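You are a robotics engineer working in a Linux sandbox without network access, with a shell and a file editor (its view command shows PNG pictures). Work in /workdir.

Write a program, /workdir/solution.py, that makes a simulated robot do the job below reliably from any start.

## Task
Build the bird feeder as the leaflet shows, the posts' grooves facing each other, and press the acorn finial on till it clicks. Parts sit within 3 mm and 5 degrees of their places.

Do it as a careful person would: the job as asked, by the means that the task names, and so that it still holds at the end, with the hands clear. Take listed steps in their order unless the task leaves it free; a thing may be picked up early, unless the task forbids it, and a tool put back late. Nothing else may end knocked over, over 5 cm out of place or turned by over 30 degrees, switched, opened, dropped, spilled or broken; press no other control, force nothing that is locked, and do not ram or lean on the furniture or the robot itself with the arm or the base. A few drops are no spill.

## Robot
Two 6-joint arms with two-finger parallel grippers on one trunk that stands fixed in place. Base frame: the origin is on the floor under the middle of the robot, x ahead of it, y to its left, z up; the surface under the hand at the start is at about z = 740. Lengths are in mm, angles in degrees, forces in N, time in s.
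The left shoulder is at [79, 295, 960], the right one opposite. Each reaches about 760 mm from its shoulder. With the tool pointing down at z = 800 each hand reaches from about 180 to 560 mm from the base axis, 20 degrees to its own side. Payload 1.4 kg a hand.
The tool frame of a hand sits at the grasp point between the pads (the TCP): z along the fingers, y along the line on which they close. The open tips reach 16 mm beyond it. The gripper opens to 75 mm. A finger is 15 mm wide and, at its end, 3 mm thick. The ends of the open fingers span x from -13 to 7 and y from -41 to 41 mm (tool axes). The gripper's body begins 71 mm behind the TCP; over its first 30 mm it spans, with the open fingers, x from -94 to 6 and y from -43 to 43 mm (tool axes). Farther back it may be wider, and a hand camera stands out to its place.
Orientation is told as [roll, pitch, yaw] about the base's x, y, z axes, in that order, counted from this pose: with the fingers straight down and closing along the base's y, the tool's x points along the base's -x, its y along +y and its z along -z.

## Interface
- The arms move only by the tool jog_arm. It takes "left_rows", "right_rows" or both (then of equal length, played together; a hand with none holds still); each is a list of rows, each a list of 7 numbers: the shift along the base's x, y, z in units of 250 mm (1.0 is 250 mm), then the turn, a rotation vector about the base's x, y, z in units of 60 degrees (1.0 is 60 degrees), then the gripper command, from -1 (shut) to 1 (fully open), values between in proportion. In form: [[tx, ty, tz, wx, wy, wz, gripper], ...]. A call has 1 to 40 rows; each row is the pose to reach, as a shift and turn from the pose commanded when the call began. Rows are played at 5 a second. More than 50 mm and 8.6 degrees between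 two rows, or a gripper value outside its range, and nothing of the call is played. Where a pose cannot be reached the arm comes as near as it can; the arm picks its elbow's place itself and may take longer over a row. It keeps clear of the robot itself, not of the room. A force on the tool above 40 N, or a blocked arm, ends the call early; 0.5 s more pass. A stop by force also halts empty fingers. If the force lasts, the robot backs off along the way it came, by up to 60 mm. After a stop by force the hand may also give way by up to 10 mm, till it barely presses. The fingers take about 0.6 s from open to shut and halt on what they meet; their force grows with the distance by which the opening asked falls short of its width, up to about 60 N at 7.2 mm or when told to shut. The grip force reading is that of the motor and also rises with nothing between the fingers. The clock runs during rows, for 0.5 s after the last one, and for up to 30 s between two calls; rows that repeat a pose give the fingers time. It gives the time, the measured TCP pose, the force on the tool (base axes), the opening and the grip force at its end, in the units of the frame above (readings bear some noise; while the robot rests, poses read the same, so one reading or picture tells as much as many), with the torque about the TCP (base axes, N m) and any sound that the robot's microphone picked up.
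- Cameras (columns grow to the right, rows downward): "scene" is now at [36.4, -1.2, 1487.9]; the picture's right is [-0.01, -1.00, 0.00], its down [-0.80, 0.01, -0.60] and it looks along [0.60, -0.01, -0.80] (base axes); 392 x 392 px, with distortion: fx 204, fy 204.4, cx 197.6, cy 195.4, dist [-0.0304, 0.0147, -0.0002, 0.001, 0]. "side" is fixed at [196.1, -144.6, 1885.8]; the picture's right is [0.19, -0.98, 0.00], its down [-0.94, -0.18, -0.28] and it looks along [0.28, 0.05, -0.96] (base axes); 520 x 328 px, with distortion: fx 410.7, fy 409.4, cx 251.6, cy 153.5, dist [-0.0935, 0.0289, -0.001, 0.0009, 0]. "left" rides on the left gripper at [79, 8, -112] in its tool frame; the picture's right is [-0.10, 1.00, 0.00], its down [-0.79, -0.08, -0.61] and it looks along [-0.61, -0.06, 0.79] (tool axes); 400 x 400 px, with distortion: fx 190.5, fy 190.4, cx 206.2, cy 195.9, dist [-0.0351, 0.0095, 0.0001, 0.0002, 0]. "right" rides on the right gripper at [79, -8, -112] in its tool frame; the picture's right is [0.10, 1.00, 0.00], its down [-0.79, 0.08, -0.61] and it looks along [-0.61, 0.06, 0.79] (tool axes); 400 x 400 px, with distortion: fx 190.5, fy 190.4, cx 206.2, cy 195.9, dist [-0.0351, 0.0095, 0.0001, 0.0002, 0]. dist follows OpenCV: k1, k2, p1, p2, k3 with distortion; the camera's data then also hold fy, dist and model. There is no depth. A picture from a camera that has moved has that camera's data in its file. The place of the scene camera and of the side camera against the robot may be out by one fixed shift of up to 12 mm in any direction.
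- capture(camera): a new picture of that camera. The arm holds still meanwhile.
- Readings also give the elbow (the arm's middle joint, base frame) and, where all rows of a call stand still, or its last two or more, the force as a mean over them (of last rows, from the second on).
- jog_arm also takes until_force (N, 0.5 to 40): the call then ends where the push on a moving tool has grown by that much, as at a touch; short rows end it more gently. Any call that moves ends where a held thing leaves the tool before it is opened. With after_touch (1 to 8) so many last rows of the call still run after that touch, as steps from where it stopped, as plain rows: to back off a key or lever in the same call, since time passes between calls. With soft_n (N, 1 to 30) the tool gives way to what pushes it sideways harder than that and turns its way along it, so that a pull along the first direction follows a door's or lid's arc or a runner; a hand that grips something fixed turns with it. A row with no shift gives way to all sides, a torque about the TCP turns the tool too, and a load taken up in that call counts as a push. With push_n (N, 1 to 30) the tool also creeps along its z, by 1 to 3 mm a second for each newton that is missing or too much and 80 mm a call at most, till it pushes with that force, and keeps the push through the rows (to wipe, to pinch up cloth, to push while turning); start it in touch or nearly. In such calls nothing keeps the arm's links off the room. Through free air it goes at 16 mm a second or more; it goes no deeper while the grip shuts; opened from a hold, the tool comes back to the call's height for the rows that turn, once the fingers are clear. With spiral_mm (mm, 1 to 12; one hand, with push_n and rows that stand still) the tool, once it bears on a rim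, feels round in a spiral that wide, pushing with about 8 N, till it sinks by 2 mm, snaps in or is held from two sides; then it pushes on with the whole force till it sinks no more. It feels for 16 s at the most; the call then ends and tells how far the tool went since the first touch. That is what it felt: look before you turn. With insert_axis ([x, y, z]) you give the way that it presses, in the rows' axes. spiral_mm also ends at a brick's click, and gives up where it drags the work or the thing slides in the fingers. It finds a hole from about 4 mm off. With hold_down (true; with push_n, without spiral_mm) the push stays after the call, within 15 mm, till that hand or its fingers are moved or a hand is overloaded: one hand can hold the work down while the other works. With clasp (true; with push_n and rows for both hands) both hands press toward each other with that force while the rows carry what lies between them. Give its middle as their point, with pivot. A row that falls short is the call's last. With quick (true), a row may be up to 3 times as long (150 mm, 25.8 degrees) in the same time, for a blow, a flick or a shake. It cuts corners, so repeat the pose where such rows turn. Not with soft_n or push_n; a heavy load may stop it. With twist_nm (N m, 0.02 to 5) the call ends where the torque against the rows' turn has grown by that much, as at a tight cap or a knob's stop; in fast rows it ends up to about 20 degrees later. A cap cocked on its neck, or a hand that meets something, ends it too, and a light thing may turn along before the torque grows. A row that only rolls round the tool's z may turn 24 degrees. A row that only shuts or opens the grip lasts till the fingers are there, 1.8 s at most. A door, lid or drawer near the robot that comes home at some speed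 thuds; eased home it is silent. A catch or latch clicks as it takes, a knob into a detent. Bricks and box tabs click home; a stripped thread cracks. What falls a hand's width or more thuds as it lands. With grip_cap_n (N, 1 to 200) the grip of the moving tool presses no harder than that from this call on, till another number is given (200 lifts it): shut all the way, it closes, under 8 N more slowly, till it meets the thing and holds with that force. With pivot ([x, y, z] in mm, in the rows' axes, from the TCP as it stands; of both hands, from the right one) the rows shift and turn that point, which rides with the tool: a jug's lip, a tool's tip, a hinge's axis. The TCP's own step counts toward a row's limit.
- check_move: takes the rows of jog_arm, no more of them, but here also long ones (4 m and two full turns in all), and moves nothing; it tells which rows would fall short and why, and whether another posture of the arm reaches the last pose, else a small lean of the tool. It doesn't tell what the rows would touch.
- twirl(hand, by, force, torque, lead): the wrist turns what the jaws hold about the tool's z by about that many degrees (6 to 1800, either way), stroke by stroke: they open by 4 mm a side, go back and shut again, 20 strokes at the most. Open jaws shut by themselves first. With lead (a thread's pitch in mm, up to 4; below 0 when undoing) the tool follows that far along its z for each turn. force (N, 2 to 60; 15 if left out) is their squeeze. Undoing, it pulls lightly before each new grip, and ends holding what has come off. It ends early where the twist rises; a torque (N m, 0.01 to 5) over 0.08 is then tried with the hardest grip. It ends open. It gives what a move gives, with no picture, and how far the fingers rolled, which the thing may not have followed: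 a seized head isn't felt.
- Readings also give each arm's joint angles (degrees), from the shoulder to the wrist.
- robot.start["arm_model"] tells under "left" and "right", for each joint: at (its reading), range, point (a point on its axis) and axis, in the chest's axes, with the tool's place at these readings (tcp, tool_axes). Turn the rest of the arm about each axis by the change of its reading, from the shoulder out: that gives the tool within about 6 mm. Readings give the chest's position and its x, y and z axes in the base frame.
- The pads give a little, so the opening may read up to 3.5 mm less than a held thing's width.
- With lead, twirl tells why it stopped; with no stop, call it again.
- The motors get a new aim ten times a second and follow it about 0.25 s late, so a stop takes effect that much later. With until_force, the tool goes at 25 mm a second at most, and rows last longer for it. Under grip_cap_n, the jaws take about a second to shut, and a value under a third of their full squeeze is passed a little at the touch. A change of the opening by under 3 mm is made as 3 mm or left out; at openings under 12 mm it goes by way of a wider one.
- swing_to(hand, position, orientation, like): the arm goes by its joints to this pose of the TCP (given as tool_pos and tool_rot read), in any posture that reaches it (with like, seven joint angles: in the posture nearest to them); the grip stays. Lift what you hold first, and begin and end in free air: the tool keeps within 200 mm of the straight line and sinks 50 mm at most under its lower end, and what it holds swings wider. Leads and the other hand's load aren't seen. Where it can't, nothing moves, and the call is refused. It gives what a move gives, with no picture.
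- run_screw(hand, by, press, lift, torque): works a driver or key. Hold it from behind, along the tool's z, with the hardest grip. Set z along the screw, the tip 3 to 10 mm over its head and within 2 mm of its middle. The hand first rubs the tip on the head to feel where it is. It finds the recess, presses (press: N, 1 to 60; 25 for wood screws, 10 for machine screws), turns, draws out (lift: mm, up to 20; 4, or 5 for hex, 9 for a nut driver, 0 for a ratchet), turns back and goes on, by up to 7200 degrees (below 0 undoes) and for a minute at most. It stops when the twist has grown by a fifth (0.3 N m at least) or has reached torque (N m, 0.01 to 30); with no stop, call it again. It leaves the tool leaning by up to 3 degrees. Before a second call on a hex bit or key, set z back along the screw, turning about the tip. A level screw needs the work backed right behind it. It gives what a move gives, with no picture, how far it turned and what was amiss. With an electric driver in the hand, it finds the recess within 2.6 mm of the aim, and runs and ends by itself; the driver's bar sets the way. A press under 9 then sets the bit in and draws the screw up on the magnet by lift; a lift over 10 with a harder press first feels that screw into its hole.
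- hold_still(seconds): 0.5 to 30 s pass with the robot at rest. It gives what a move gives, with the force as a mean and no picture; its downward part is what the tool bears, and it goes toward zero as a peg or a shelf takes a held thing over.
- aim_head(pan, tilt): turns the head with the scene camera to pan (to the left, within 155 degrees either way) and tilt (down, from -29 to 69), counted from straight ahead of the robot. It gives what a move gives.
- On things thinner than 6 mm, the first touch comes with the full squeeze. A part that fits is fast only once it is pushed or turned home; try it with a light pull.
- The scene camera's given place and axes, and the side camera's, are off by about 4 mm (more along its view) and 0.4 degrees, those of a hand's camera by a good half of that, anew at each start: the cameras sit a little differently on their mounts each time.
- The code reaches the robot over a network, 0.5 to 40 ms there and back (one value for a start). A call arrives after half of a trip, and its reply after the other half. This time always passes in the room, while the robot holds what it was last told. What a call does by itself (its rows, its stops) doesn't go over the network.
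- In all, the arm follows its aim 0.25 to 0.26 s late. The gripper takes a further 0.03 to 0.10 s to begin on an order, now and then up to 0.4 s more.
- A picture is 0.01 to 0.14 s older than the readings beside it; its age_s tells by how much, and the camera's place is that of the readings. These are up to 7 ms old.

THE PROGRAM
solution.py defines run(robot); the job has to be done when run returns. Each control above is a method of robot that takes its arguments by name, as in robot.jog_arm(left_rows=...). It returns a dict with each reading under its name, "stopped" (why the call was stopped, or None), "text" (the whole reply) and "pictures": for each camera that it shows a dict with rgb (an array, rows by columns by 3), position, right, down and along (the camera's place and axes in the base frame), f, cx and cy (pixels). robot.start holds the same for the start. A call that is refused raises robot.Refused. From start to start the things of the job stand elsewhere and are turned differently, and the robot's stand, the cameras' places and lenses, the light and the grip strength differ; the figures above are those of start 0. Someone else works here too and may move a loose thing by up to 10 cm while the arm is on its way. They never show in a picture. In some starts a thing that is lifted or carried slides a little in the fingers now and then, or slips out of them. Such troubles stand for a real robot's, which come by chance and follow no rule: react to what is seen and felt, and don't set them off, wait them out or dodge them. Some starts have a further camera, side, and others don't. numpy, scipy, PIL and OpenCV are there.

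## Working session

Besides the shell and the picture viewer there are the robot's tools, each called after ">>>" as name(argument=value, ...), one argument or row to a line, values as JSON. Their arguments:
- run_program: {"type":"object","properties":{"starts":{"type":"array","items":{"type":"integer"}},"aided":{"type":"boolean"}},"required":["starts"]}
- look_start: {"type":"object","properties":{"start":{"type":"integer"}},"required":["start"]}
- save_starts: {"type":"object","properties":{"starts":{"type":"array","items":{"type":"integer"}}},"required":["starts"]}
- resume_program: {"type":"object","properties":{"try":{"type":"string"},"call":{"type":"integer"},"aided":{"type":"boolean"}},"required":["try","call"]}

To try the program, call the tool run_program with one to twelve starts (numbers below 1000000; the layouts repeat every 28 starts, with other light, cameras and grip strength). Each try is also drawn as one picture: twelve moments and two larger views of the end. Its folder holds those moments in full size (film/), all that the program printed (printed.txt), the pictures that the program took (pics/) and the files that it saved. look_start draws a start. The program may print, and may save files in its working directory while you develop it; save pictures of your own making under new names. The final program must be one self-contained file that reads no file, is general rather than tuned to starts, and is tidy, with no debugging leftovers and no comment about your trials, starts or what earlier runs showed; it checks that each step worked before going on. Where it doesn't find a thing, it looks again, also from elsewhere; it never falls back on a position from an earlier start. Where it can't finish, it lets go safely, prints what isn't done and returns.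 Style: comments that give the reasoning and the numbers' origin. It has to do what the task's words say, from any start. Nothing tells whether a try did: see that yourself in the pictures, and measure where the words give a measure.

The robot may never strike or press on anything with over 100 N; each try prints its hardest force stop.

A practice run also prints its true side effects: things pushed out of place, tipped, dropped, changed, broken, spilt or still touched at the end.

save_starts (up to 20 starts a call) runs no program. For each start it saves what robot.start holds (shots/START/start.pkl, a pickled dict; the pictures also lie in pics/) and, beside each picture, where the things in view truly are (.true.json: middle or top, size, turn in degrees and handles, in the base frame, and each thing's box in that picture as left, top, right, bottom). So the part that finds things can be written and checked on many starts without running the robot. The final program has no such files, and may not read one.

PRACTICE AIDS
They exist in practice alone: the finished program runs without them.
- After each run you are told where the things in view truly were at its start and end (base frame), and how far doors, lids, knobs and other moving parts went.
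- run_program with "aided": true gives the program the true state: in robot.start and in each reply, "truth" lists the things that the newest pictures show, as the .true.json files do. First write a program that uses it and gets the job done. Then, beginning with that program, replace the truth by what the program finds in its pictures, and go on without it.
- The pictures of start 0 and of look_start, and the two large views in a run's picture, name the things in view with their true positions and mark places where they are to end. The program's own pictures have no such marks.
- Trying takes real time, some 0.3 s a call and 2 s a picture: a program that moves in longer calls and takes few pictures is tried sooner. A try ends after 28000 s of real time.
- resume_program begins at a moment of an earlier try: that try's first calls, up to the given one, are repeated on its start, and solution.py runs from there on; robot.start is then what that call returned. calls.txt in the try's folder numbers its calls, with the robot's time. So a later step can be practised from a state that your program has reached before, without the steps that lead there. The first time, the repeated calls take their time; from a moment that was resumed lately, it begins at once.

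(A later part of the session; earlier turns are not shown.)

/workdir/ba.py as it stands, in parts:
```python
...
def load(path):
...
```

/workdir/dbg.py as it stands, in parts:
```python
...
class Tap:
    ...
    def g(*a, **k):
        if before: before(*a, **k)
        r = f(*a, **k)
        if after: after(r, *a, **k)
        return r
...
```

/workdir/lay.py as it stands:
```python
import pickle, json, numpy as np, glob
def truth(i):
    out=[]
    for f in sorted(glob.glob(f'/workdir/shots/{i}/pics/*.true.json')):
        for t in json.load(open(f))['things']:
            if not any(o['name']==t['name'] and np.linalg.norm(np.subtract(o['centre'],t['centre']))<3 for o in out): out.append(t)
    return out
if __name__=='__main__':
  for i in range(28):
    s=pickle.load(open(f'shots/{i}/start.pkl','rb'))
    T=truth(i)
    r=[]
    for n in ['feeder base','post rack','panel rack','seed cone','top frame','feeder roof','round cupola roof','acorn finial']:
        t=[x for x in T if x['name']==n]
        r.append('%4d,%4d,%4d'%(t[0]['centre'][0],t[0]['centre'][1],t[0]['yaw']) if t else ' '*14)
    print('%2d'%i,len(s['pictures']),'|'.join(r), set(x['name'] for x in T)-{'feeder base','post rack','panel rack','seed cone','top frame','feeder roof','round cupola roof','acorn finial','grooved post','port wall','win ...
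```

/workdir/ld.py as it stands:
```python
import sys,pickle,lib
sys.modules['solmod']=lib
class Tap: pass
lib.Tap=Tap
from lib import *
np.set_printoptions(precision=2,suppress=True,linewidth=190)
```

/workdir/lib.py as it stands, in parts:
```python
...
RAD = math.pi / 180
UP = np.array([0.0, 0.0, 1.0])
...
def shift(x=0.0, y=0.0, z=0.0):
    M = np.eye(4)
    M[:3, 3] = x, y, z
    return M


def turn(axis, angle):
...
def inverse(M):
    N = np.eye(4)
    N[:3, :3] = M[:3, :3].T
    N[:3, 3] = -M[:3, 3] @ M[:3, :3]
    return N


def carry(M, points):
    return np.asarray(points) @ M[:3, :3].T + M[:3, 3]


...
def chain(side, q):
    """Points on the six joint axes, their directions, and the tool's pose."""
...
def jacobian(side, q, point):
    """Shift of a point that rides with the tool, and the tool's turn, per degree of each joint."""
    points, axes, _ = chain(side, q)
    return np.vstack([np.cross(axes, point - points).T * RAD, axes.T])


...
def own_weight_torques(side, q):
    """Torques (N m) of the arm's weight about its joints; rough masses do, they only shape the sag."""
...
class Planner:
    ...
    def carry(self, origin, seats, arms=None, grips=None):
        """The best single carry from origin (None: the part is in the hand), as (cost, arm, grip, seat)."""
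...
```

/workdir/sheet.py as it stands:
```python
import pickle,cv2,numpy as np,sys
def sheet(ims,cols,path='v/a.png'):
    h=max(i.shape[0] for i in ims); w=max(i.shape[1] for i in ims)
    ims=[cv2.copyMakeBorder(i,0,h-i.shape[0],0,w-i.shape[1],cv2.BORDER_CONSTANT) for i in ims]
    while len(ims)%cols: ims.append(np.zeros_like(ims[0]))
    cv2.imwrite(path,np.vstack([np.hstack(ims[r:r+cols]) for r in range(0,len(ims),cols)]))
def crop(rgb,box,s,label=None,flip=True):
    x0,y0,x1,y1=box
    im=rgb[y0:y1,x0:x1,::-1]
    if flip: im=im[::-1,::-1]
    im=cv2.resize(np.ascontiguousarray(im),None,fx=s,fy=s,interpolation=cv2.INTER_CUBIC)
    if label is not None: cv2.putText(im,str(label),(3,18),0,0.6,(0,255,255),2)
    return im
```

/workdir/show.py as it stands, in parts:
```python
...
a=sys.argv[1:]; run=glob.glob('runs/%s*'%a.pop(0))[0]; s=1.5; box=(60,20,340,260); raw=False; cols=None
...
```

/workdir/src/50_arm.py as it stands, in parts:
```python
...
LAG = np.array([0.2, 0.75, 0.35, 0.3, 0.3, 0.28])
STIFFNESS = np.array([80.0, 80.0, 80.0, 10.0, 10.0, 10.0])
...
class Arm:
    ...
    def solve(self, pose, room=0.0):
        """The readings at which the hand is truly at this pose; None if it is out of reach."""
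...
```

```bash
cd /workdir; for r in runs/01[2-5]*; do echo $r; grep -E "PICK|TRY|corner|RESULT|home|Error|Trouble" $r/log.txt | cut -c1-150; done
```

```text
runs/012_start0
  15   42.9 PICK post left tilt 45 [660.4 151.2 813.5]
  32   60.8 TRY 0 (-1, -1) 10 [-0.1  0.1] corner [-0.5 -2.3  7.2]
  33   63.5    corner [ 0.6  0.4 -3.5] rel [-0.5  0.7 14.3] [-7.7 -7.2 -0.2] F [ 1.7 -1.9 -1. ] gap 23.2
  34   66.0    corner [-0.6  0.8 -8.3] rel [-0.9 -0.6  7.7] [-0.   0.  -0.1] F [-1.   0.5  0.6] gap 23.2
  34   66.0 RESULT 0 True
  35   67.8    home rel [-1.3 -0.3 -0.1] [-0.   0.1 -0. ] F [-3.1  1.   4.4] gap 23.2
  38   71.0 TRY 1 (1, -1) 10 [ 0.4 -0.1] corner [-1.  -1.7  8. ]
  39   73.5    corner [ 1.8  1.2 -2.2] rel [-1.3 -1.9 15.6] [ 6.8 -7.6  0.2] F [ 0.8  0.6 -0.1] gap 23.2
  40   76.1    corner [ 0.3  0.7 -8.9] rel [-0.6 -0.4  7.1] [-0.   0.  -0.2] F [ 1.  -0.6  1.1] gap 23.2
  40   76.1 RESULT 1 True
  42   78.9 TRY 2 (-1, 1) 10 [0.4 0.3] corner [-3.  -2.9  8.3]
  43   83.2    corner [ -0.4  -0.9 -11. ] rel [-0.9 -0.4  5. ] [-0.3  0.3 -0.1] F [-0.4  0.7 -0.1] gap 23.2
  43   83.2 RESULT 2 True
  46   86.1 TRY 3 (1, 1) 10 [0.9 0.7] corner [-3.8 -1.4  7.5]
  47   90.7    corner [  0.6  -0.5 -12.3] rel [-0.5 -0.6  3.7] [ 0.   0.3 -0.2] F [ 1.1 -1.4 -1.4] gap 23.2
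  47   90.7 RESULT 3 True
  48   92.4    home rel [ 0.1 -0.3 -0.1] [-0.2 -0.1 -0.1] F [-0.5  0.7  6.3] gap 23.2
  51   95.7 TRY 4 (-1, -1) 10 [0.5 0.9] corner [-2.8 -2.6  7. ]
  52  100.0    corner [-0.5  0.8 -8.6] rel [-0.9 -0.5  7.4] [-0.2 -0.3 -0.3] F [ 0.1  0.9 -0.1] gap 23.2
  52  100.0 RESULT 4 True
  54  102.8 TRY 5 (1, -1) 10 [-0.4 -0. ] corner [-2.1 -1.3  6.9]
  55  107.2    corner [-0.2  1.  -8.9] rel [-1.   0.2  7.1] [ 0.1  0.1 -0.1] F [-1.3 -0.1  0.7] gap 23.2
  55  107.2 RESULT 5 True
  58  109.8 TRY 6 (-1, 1) 7 [ 1.6 -0.2] corner [-1.5 -0.2  9.8]
  59  114.4    corner [  0.2  -0.5 -10.2] rel [-0.5  0.2  5.9] [-0.5  0.3 -0.3] F [-0.3  0.7  0.3] gap 23.2
  59  114.4 RESULT 6 True
  60  116.1    home rel [-0.3 -0.3  0.3] [-0.1  0.2 -0.1] F [-2.   1.3  3.9] gap 23.2
  63  119.2 TRY 7 (1, 1) 7 [-0.9 -0.5] corner [-2.4 -3.6  7.2]
  64  123.5    corner [ -0.2  -0.5 -10.1] rel [-0.5  0.2  5.9] [-0.2  0.4  0.1] F [ 0.4  0.6 -0.6] gap 23.2
  64  123.5 RESULT 7 True
  66  126.2 TRY 8 (-1, -1) 7 [0.4 0.2] corner [-2.7 -3.1  7.8]
  67  130.5    corner [-0.5  0.6 -8.7] rel [-0.6 -0.5  7.3] [-0.  -0.2 -0.2] F [-0.2  0.2  0.3] gap 23.2
  67  130.5 RESULT 8 True
  70  133.1 TRY 9 (1, -1) 7 [ 0.3 -0.7] corner [-1.8 -2.1  5.9]
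  71  137.7    corner [  0.1   0.9 -11.3] rel [-0.9 -0.1  4.7] [ 0.2  0.1 -0. ] F [-1.   0.9 -0.8] gap 23.2
  71  137.7 RESULT 9 True
  72  139.4    home rel [-0.5 -0.2 -0.4] [ 0.2  0.1 -0.1] F [-2.   0.8  4.9] gap 23.2
runs/012_start1
  15   39.2 PICK post left tilt 20 [513.  260.8 813.6]
  33   61.1 TRY 0 (-1, -1) 10 [-0.1  0.1] corner [-3.4 -2.4  9.2]
  34   63.9    corner [-0.   0.6 -2.8] rel [-0.7  0.1 15. ] [-7.7 -7.5  0.1] F [ 2. -1.  0.] gap 23.1
  35   66.4    corner [ 0.3  1.1 -8.9] rel [-1.1  0.3  7.1] [-0.1 -0.1  0. ] F [-0.7  1.5 -0.5] gap 23.1
  35   66.4 RESULT 0 True
  36   68.1    home rel [-1.1  0.5 -0.2] [-0.   0.1 -0.1] F [-0.5  0.4  4.8] gap 23.1
  39   71.4 TRY 1 (-1, 1) 10 [-0.4  0.1] corner [-2.  -4.7  6.8]
  40   74.0    corner [ 0.2  0.3 -2.9] rel [ 0.3  0.4 14.9] [-7.1  7.2 -0.5] F [-0.5 -0.8  0.6] gap 23.1
  41   76.5    corner [-0.  -0.5 -9.5] rel [-0.5 -0.   6.5] [-0.1  0.3  0. ] F [0.7 0.4 1. ] gap 23.1
  41   76.5 RESULT 1 True
  43   79.4 TRY 2 (1, -1) 10 [-0.4 -0.3] corner [-2.9 -2.7  7.9]
  44   83.7    corner [-0.6  0.8 -9. ] rel [-0.7  0.5  7. ] [ 0.3  0.  -0.2] F [ 0.5 -0.7 -0.3] gap 23.1
  44   83.7 RESULT 2 True
  47   86.6 TRY 3 (1, 1) 10 [0.9 0.7] corner [-3.2 -2.   6.5]
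  48   91.2    corner [ 0.6 -0.8 -8.6] rel [-0.8 -0.5  7.4] [-0.2  0.3 -0.1] F [ 0.4 -1.2 -0.6] gap 23.1
  48   91.2 RESULT 3 True
  49   92.9    home rel [-0.2  0.3  0.3] [ 0.  -0.2  0.2] F [-0.3 -0.7  3.6] gap 23.1
  52   96.2 TRY 4 (-1, -1) 10 [0.5 0.9] corner [-4.7 -3.1  8.5]
  53  100.5    corner [ 0.3  0.6 -8.5] rel [-0.6  0.3  7.5] [-0.1 -0.5 -0. ] F [ 0.1  0.4 -0.4] gap 23.1
  53  100.5 RESULT 4 True
  55  103.4 TRY 5 (-1, 1) 10 [0.4 0. ] corner [-2.8 -4.3  7.4]
  56  107.8    corner [ 0.4 -0.9 -9.3] rel [-0.9  0.4  6.7] [-0.1  0.2 -0. ] F [-1.1 -0.7  0.4] gap 23.1
  56  107.8 RESULT 5 True
  59  110.4 TRY 6 (1, -1) 7 [-1.6  0.2] corner [-3.6 -3.8  8.2]
  60  115.0    corner [-0.6  0.7 -7.7] rel [-0.7  0.6  8.3] [ 0.2 -0.2  0.1] F [ 1.  -0.5  1.2] gap 23.1
  60  115.0 RESULT 6 True
  61  116.7    home rel [-0.1 -0.   0.1] [-0.   0.1 -0.2] F [-0.4  0.6  3.5] gap 23.1
  64  119.8 TRY 7 (1, 1) 7 [-0.9 -0.5] corner [-4.5 -2.3  7.5]
  65  124.2    corner [-0.3 -0.8 -7.5] rel [-0.7  0.3  8.5] [-0.   0.1 -0.1] F [-0.6  0.9 -0.4] gap 23.1
  65  124.2 RESULT 7 True
  67  126.8 TRY 8 (-1, -1) 7 [0.4 0.2] corner [-4.2 -4.1  9.1]
  68  131.2    corner [ 0.1 -0.4 -8. ] rel [0.4 0.1 8.1] [ 0.1 -0.5  0.1] F [-0.3  1.1  0.9] gap 23.1
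  68  131.2 RESULT 8 True
  71  133.8 TRY 9 (-1, 1) 7 [-0.3  0.7] corner [-3.2 -3.9  7.4]
  72  138.4    corner [ 0.8 -0.3 -8.5] rel [-0.3  0.8  7.5] [-0.   0.2  0. ] F [ 0.5 -0.4  0. ] gap 23.1
  72  138.4 RESULT 9 True
  73  140.2    home rel [-0.1  0.3  0.4] [ 0.3  0.  -0.1] F [ 0.5 -0.4  5.6] gap 23.1
runs/012_start2
    raise Trouble(f"the {self.name} arm is held up")
solmod.Trouble: the left arm is held up
runs/012_start3
  15   41.4 PICK post left tilt 20 [561.3 160.6 813.6]
  30   59.0 TRY 0 (-1, -1) 10 [-0.1  0.1] corner [-3.5 -4.1  7.9]
  31   61.8    corner [ 0.2 -0.5 -2.6] rel [ 0.4  0.2 15.3] [-7.5 -7.4 -0.2] F [ 1.  -1.3 -0.9] gap 23.4
  32   64.4    corner [-0.5 -0.9 -9. ] rel [ 0.9 -0.5  7. ] [0.1 0.  0.1] F [ 0.5 -0.5  0.7] gap 23.4
  32   64.4 RESULT 0 True
  33   66.1    home rel [ 0.2 -0.   0.7] [ 0.  -0.  -0.2] F [ 0.6 -0.5  1.1] gap 23.4
  36   69.5 TRY 1 (1, -1) 10 [ 0.4 -0.1] corner [-2.3 -2.6  7.9]
  37   72.0    corner [ 1.7  0.8 -2.5] rel [-0.9 -1.7 15.4] [ 7.4 -7.5  0.2] F [0.1 1.5 1.5] gap 23.4
  38   74.6    corner [ 0.1  0.5 -8.4] rel [-0.5 -0.1  7.6] [ 0.1  0.1 -0.1] F [-0.1 -0.4  0.5] gap 23.4
  38   74.6 RESULT 1 True
  40   77.5 TRY 2 (-1, 1) 10 [0.4 0.3] corner [-1.9 -3.6  6.4]
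  41   81.8    corner [-0.3  0.6 -5.9] rel [ 0.6 -0.3 10.1] [-0.1  0.  -0.1] F [0.5 0.4 1.4] gap 23.0
  41   81.8 RESULT 2 True
  44   84.5 TRY 3 (-1, -1) 10 [-0.9 -0.7] corner [-4.  -4.5  8.1]
  45   89.2    corner [ 0.1  0.7 -9.9] rel [-0.7  0.1  6.1] [0.1 0.1 0.1] F [-1.1  1.1 -0.8] gap 23.0
  45   89.2 RESULT 3 True
  46   90.9    home rel [-0.8  0.4 -0.4] [ 0.1  0.1 -0.2] F [ 0.1 -0.5  4.3] gap 23.0
  49   94.3 TRY 4 (1, -1) 10 [-0.5  0.9] corner [-2.6 -0.6  7.1]
  50   98.6    corner [ -0.2   0.5 -10.4] rel [-0.5  0.2  5.6] [ 0.  -0.2 -0.1] F [0.3 0.3 0.4] gap 23.0
  50   98.6 RESULT 4 True
  52  101.5 TRY 5 (-1, 1) 10 [0.4 0. ] corner [-2.  -3.2  5.4]
  53  105.9    corner [  0.3  -0.1 -10.8] rel [-0.1  0.4  5.2] [ 0.1  0.  -0.1] F [ 0.4  0.5 -0.6] gap 23.0
  53  105.9 RESULT 5 True
  56  108.6 TRY 6 (-1, -1) 7 [1.6 0.2] corner [-2.3 -3.7  5.4]
  57  113.3    corner [ -0.1   0.3 -10.9] rel [-0.2 -0.1  5.2] [-0.3 -0.3  0.1] F [ 1.5 -0.1  0.9] gap 23.4
  57  113.3 RESULT 6 True
  58  115.1    home rel [-0.2  0.3 -0.2] [-0.1 -0.1 -0.2] F [ 0.3 -0.6  4.9] gap 23.4
  61  118.3 TRY 7 (1, -1) 7 [-0.9  0.5] corner [-1.7 -1.8  6.6]
  62  122.6    corner [-0.3  0.4 -8.5] rel [-0.4  0.3  7.5] [-0.1  0.   0. ] F [-0.7 -0.5 -0.3] gap 23.4
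  62  122.6 RESULT 7 True
  64  125.3 TRY 8 (-1, 1) 7 [ 0.4 -0.2] corner [-3.2 -1.2 11.4]
  65  129.7    corner [ 0.1 -0.6 -7.3] rel [-0.6  0.1  8.8] [-0.   0.3 -0. ] F [0.  1.1 1. ] gap 23.4
  65  129.7 RESULT 8 True
  68  132.3 TRY 9 (-1, -1) 7 [-0.3 -0.7] corner [-3.9 -7.2  5.4]
  69  137.1    corner [ -0.   -0.  -10.6] rel [ 0.  -0.   5.5] [-0.  -0.2  0. ] F [-1.2  1.1  0.8] gap 23.0
  69  137.1 RESULT 9 True
  70  138.8    home rel [-0.1  0.6 -0.7] [-0.1 -0.1 -0.2] F [-1.6  0.8  4. ] gap 23.0
```

```bash
cd /workdir
cut -c1-260 runs/012_start2/log.txt | sed -n '12,30p'; python3 - <<'E'
from ld import *
C=pickle.load(open('runs/012_start2/calls.pkl','rb'))
for n,k,r in C[-4:]:
    print(n,len(k.get('left_rows',[])),r['stopped'],[l for l in r['text'].split('\n') if not l.startswith(('right','chest','head'))])
M=pickle.load(open('runs/012_start2/moves.pkl','rb'))
for m in M[-3:]: print(m['path'][::3],m['cmd'],m['motors'])
E
```

```text
   4   15.5  travel r [ 224.7 -357.4  925.3] q [-25.7 -42.  145.8  48.   12.6  22.7] err [-0.4  0.6  0.4 -0.2  0.1  0.3] droop [-0.2  0.3 -0.2  0.1  0.   0. ]
   5   15.5   pic 1 frame:718/0.99/2 roof:284/0.78/1 base:755/0.88/3 
   6   19.7  travel r [ 359.7 -125.4  931.6] q [ 23.7   5.1 110.6  42.9  24.   52. ] err [ 0.1 -0.7  0.3  0.2 -0.1  0.1] droop [-0.1  0.1 -0.2  0.1  0.   0.1]
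   7   19.7   pic 2 base:1147/0.65/9 panel:199/0.97/14 post :169/0.65/5 post:241/0.58/6 post:177/0.51/0 post:159/0.59/0 
   8   26.4  travel r [ 209.2 -501.   988.6] q [-56.3   6.5  96.9  78.1   0.1   1.2] err [ 0.2 -1.2 -0.  -0.2 -0.1 -0.1] droop [-0.1 -0.3 -0.2  0.1 -0.   0. ]
   9   29.0    !! None ["left hand out of reach, approached as far as the arm can: row 10 (row 10: the arm would meet the robot's body; short by 11.0 mm and 4.0 degrees)"]
  10   29.7    !! None ["left hand out of reach, approached as far as the arm can: row 1 (row 1: the arm would meet the robot's body; short by 10.0 mm and 5.0 degrees)"]
  11   30.5    !! None ["left hand out of reach, approached as far as the arm can: row 1 (row 1: the arm would meet the robot's body; short by 10.0 mm and 5.0 degrees)"]
Traceback (most recent call last):
  File "solution.py", line 1717, in run
    try: practice(TAP)
         ~~~~~~~~^^^^^
  File "solution.py", line 1726, in practice
    w.survey()
    ~~~~~~~~^^
  File "solution.py", line 1568, in survey
    self.inspect(arm, thing, 330, margin=60)
    ~~~~~~~~~~~~^^^^^^^^^^^^^^^^^^^^^^^^^^^^
  File "solution.py", line 1577, in inspect
jog_arm 0 None ['t: 26.4', 'left_tool_pos: [201.4, 512.2, 994.6]', 'left_tool_rot: [0.0, -0.7, 55.0]', 'left_ft_force: [0.3, -0.4, 1.8]', 'left_torque: [0.06, 0.01, 0.0]', 'left_finger_gap: 75.0', 'left_grip_force: 0.0', 'left_joint angles: [-56.1, 5.2, 0.0, 95.7, 78.4, 90.0, -1.1]', 'left_elbow: [85.3, 335.9, 1223.1]']
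jog_arm 13 None ['t: 29.0', 'left_tool_pos: [190.8, 321.4, 946.2]', 'left_tool_rot: [-2.4, -25.0, -8.0]', 'left_ft_force: [0.5, 0.2, 1.2]', 'left_torque: [0.01, 0.02, 0.0]', 'left_finger_gap: 75.0', 'left_grip_force: 0.0', 'left_joint angles: [-17.7, -45.9, 0.0, 140.4, 63.7, 77.2, -23.8]', 'left_elbow: [-102.2, 248.0, 1143.9]', "left hand out of reach, approached as far as the arm can: row 10 (row 10: the arm would meet the robot's body; short by 11.0 mm and 4.0 degrees)", "left joints allow a turn about the tool's z of: [30.0, 0.0]"]
jog_arm 4 None ['t: 29.7', 'left_tool_pos: [190.8, 321.4, 946.2]', 'left_tool_rot: [-2.4, -25.0, -8.0]', 'left_ft_force: [-0.6, -0.6, 0.5]', 'left_torque: [-0.02, 0.01, -0.01]', 'left_finger_gap: 75.0', 'left_grip_force: 0.1', 'left_joint angles: [-17.7, -45.9, 0.0, 140.4, 63.7, 77.2, -23.8]', 'left_elbow: [-102.2, 248.0, 1143.9]', "left hand out of reach, approached as far as the arm can: row 1 (row 1: the arm would meet the robot's body; short by 10.0 mm and 5.0 degrees)", "left joints allow a turn about the tool's z of: [30.0, 0.0]"]
jog_arm 4 None ['t: 30.5', 'left_tool_pos: [190.8, 321.4, 946.1]', 'left_tool_rot: [-2.4, -25.0, -8.0]', 'left_ft_force: [0.7, 0.9, 0.7]', 'left_torque: [0.0, 0.02, 0.01]', 'left_finger_gap: 75.0', 'left_grip_force: 0.0', 'left_joint angles: [-17.7, -45.9, 0.0, 140.4, 63.7, 77.2, -23.8]', 'left_elbow: [-102.2, 248.0, 1143.9]', "left hand out of reach, approached as far as the arm can: row 1 (row 1: the arm would meet the robot's body; short by 10.0 mm and 5.0 degrees)", "left joints allow a turn about the tool's z of: [30.0, 0.0]"]
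[[ 53.75   2.24  98.25  77.53  -0.7   -2.43]
 [ 42.47 -12.74 111.12  73.23  -4.43  -9.  ]
 [ 28.93 -30.73 126.57  68.07  -8.9  -16.87]
 [ 15.39 -48.71 142.01  62.91 -13.38 -24.75]] [ 10.62 -55.46 148.45  60.74 -15.24 -27.7 ] [ 17.73 -45.92 140.46  63.67 -12.77 -23.79]
[[ 15.53 -48.85 142.69  62.84 -13.43 -24.97]] [ 10.55 -55.46 147.51  60.89 -15.23 -27.69] [ 17.73 -45.92 140.46  63.67 -12.77 -23.79]
[[ 15.53 -48.85 142.69  62.84 -13.43 -24.97]] [ 10.55 -55.46 147.51  60.89 -15.23 -27.69] [ 17.73 -45.92 140.46  63.67 -12.77 -23.79]
```

```bash
cd /workdir && cat > an10.py <<'E'
from ld import *
import glob
for run in sorted(glob.glob('runs/%s*'%sys.argv[1])):
    M=[m for m in pickle.load(open(run+'/moves.pkl','rb')) if m['free']]
    for side in (1,-1):
        ms=[m for m in M if m['side']==side]
        if len(ms)<12: continue
        print(run,side,len(ms))
        for j in range(6):
            A=[];b=[]
            for m in ms:
                if m['way'][j]==0: continue
                tau=own_weight_torques(side,m['motors'])[j]
                lw=0
                if m['load']:
                    lev=jacobian(side,m['motors'],carry(chain(side,m['motors'])[2],m['com']))[:3]; lw=(lev.T@UP/1000/RAD/STIFFNESS/RAD)[j]
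                A.append([m['way'][j],1,lw]); b.append(m['cmd'][j]-m['motors'][j])
            A=np.array(A);b=np.array(b); x=np.linalg.solve(A.T@A+np.diag([0,.1,.1]),A.T@b); print('  J%d'%(j+1),x,'res %.2f'%(A@x-b).std(),len(b))
E
python3 an10.py 012
```

```text
runs/012_start0 1 23
  J1 [0.16 0.01 0.  ] res 0.06 19
  J2 [ 0.73 -0.01  0.5 ] res 0.20 22
  J3 [ 0.47 -0.   -0.32] res 0.31 22
  J4 [ 0.31 -0.09  0.67] res 0.23 22
  J5 [0.31 0.03 0.39] res 0.20 23
  J6 [ 0.22 -0.08  0.2 ] res 0.16 22
runs/012_start1 1 24
  J1 [0.23 0.01 0.  ] res 0.14 20
  J2 [ 0.74 -0.05  0.49] res 0.22 24
  J3 [ 0.49 -0.09 -0.75] res 0.23 23
  J4 [0.3  0.03 0.97] res 0.24 22
  J5 [ 0.21 -0.    0.44] res 0.18 21
  J6 [ 0.26 -0.06 -0.03] res 0.17 21
runs/012_start3 1 21
  J1 [0.15 0.03 0.  ] res 0.10 19
  J2 [0.67 0.1  0.54] res 0.32 20
  J3 [ 0.4  -0.21 -0.36] res 0.47 21
  J4 [ 0.32 -0.03  0.17] res 0.37 19
  J5 [ 0.3  -0.03  0.68] res 0.13 20
  J6 [ 0.25 -0.1   0.02] res 0.11 20
```

```bash
cd /workdir
cat > t_x.py <<'E'
from ld import *
import json,glob
from lay import truth
for i in range(28):
    T=truth(i); g=lambda n:[t for t in T if t['name']==n]
    r=g('panel rack')[0]; R=inverse(shift(*r['centre'])@turn('z',r['yaw']))
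    b=g('feeder base')[0]; a=g('acorn finial')[0]
    print(i,[(n[0],int(round(carry(R,t['centre'])[0]))) for n in('port wall','window pane') for t in g(n)],round(r['yaw']),[round(t['yaw']) for t in g('grooved post')][:2],'base',np.round(b['centre'][:2]),round(b['yaw']%90),'acorn',np.round(a['centre'][:2]),round(a['yaw']))
E
python3 t_x.py; cat t_scene.py | head -40; python3 show.py 012_start1 3-4 -s 2.5 -b 20,20,380,300 -r
```

```text
0 [('p', -90), ('p', -30), ('w', 30), ('w', 89)] -85 [-88, -88] base [483. -33.] 89 acorn [ 623. -171.] -22
1 [('p', -90), ('p', -30), ('w', 30), ('w', 90)] -94 [-76, -76] base [420. -60.] 89 acorn [620.   3.] -60
2 [('p', -91), ('p', -30), ('w', 29), ('w', 90)] -107 [-81, -81] base [376. -16.] 26 acorn [527.  27.] -88
3 [('p', -90), ('p', -30), ('w', 30), ('w', 89)] -95 [-111, -111] base [519. -35.] 89 acorn [ 469. -356.] -177
4 [('p', -90), ('p', -29), ('w', 30), ('w', 90)] -100 [-78, -78] base [446. -40.] 89 acorn [592. -41.] -1
5 [('p', -90), ('p', -30), ('w', 30), ('w', 90)] -94 [-87, -87] base [409.  -7.] 28 acorn [ 566. -273.] 94
6 [('p', -90), ('p', -30), ('w', 30), ('w', 90)] -116 [-96, -96] base [345. -49.] 3 acorn [ 526. -240.] -66
7 [('p', -90), ('p', -30), ('w', 30), ('w', 90)] -90 [-72, -72] base [455. -34.] 0 acorn [292.  61.] -137
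8 [('p', -90), ('p', -30), ('w', 30), ('w', 90)] -91 [-111, -111] base [513. -50.] 15 acorn [ 562. -284.] -170
9 [('p', -90), ('p', -30), ('w', 30), ('w', 90)] -69 [-81, -81] base [402. -53.] 2 acorn [ 330. -211.] -142
10 [('p', -90), ('p', -30), ('w', 29), ('w', 90)] -73 [-115, -115] base [318.  13.] 81 acorn [ 422. -134.] -150
11 [('p', -90), ('p', -30), ('w', 30), ('w', 89)] -85 [-86, -86] base [417.  92.] 0 acorn [348. -82.] -138
12 [('p', -90), ('p', -30), ('w', 30), ('w', 90)] -85 [-100, -100] base [427. -13.] 81 acorn [ 413. -249.] 169
13 [('p', -90), ('p', -30), ('w', 30), ('w', 90)] -88 [-96, -96] base [420.  55.] 86 acorn [236. 138.] -99
14 [('p', -90), ('p', -30), ('w', 30), ('w', 89)] -92 [-90, -90] base [492. -34.] 76 acorn [ 582. -202.] -58
15 [('p', -90), ('p', -30), ('w', 30), ('w', 90)] -94 [-83, -83] base [598.  14.] 39 acorn [ 596. -243.] 108
16 [('p', -90), ('p', -30), ('w', 29), ('w', 89)] -95 [-86, -86] base [499.  26.] 17 acorn [ 456. -231.] -154
17 [('p', -91), ('p', -30), ('w', 29), ('w', 90)] -98 [-77, -77] base [485.  -4.] 0 acorn [ 471. -160.] -103
18 [('p', -90), ('p', -30), ('w', 30), ('w', 90)] -66 [-89, -89] base [457. -24.] 23 acorn [ 343. -242.] 140
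19 [('p', -90), ('p', -30), ('w', 30), ('w', 90)] -94 [-72, -72] base [400. -40.] 76 acorn [ 322. -197.] 22
20 [('p', -91), ('p', -30), ('w', 29), ('w', 90)] -84 [-84, -84] base [477. -29.] 8 acorn [ 456. -202.] -51
21 [('p', -90), ('p', -29), ('w', 30), ('w', 91)] -73 [-92, -92] base [485. -59.] 78 acorn [ 343. -156.] 99
22 [('p', -89), ('p', -30), ('w', 30), ('w', 90)] -93 [-93, -93] base [559. -67.] 86 acorn [ 391. -117.] -50
23 [('p', -90), ('p', -30), ('w', 31), ('w', 90)] -71 [-83, -83] base [376.   0.] 20 acorn [639. -67.] 54
24 [('p', -90), ('p', -30), ('w', 30), ('w', 89)] -80 [-102, -102] base [ 446. -119.] 19 acorn [ 272. -222.] 112
25 [('p', -91), ('p', -31), ('w', 29), ('w', 90)] -101 [-82, -82] base [496.  89.] 3 acorn [350.  43.] 93
26 [('p', -89), ('p', -30), ('w', 30), ('w', 91)] -84 [-110, -110] base [453. -42.] 18 acorn [ 471. -205.] -39
27 [('p', -90), ('p', -30), ('w', 30), ('w', 90)] -66 [-106, -106] base [490. -89.] 12 acorn [ 717. -121.] -93
import pickle,time,sys
from lib import *
from lay import truth
from sheet import *
np.set_printoptions(precision=2,suppress=True,linewidth=170)
NAMES={'feeder base':'base','post rack':'post rack','panel rack':'panel rack','seed cone':'cone','top frame':'frame','feeder roof':'roof','round cupola roof':'cupola','acorn finial':'acorn','grooved post':'post','port wall':'wall','window pane':'pane'}
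class Fake:
    def __init__(s,start): s.start=start; s.pics=start['pictures']
    def capture(s,camera): return {'pictures':{camera:s.pics[camera]}}
def draw(sc,view,rgb,scale=2,box=None,things=None):
    im=cv2.resize(np.ascontiguousarray(rgb[...,::-1]),None,fx=scale,fy=scale,interpolation=cv2.INTER_CUBIC)
    for t in things or sc.things:
        if not t.found: continue
        o=Outline(view.picture,view.camera.pose,[(t.shape,t.pose)],*sc.blockers(view.camera,[t]),spacing=2)
        if o.length:
            for p in o.pixels: cv2.circle(im,tuple(((p+.5)*scale-.5).round().astype(int)),0,(0,255,255) if t in view.seen else (255,0,255),-1)
    if box: im=im[box[1]*scale:box[3]*scale,box[0]*scale:box[2]*scale]
    return im
if __name__=='__main__':
  ims=[]
  for i in map(int,sys.argv[1:]):
    st=pickle.load(open(f'shots/{i}/start.pkl','rb')); sc=Scene(Fake(st)); v=sc.look(); t0=time.time(); out=[]
    T=truth(i)
    for th in sc.loose:
        ok=sc.find(v,th); tr=[t for t in T if NAMES[t['name']]==th.kind]
        if not ok: out.append(th.kind+' --'); continue
        e=np.linalg.norm(th.middle[:2]-tr[0]['centre'][:2]) if tr else -1
        sym=SYMMETRY.get(th.kind) or 360
        ey=(heading(th.pose)-tr[0]['yaw']+sym/2)%sym-sym/2 if tr and SYMMETRY.get(th.kind) else 0
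        out.append('%s %.2f %d/%d'%(th.kind,th.merit,e,ey))
    print(i,'%.1fs'%(time.time()-t0),' | '.join(out))
    ims.append(draw(sc,v,st['pictures']['scene']['rgb'],2,(70,80,350,290)))
  sheet(ims,3)
```

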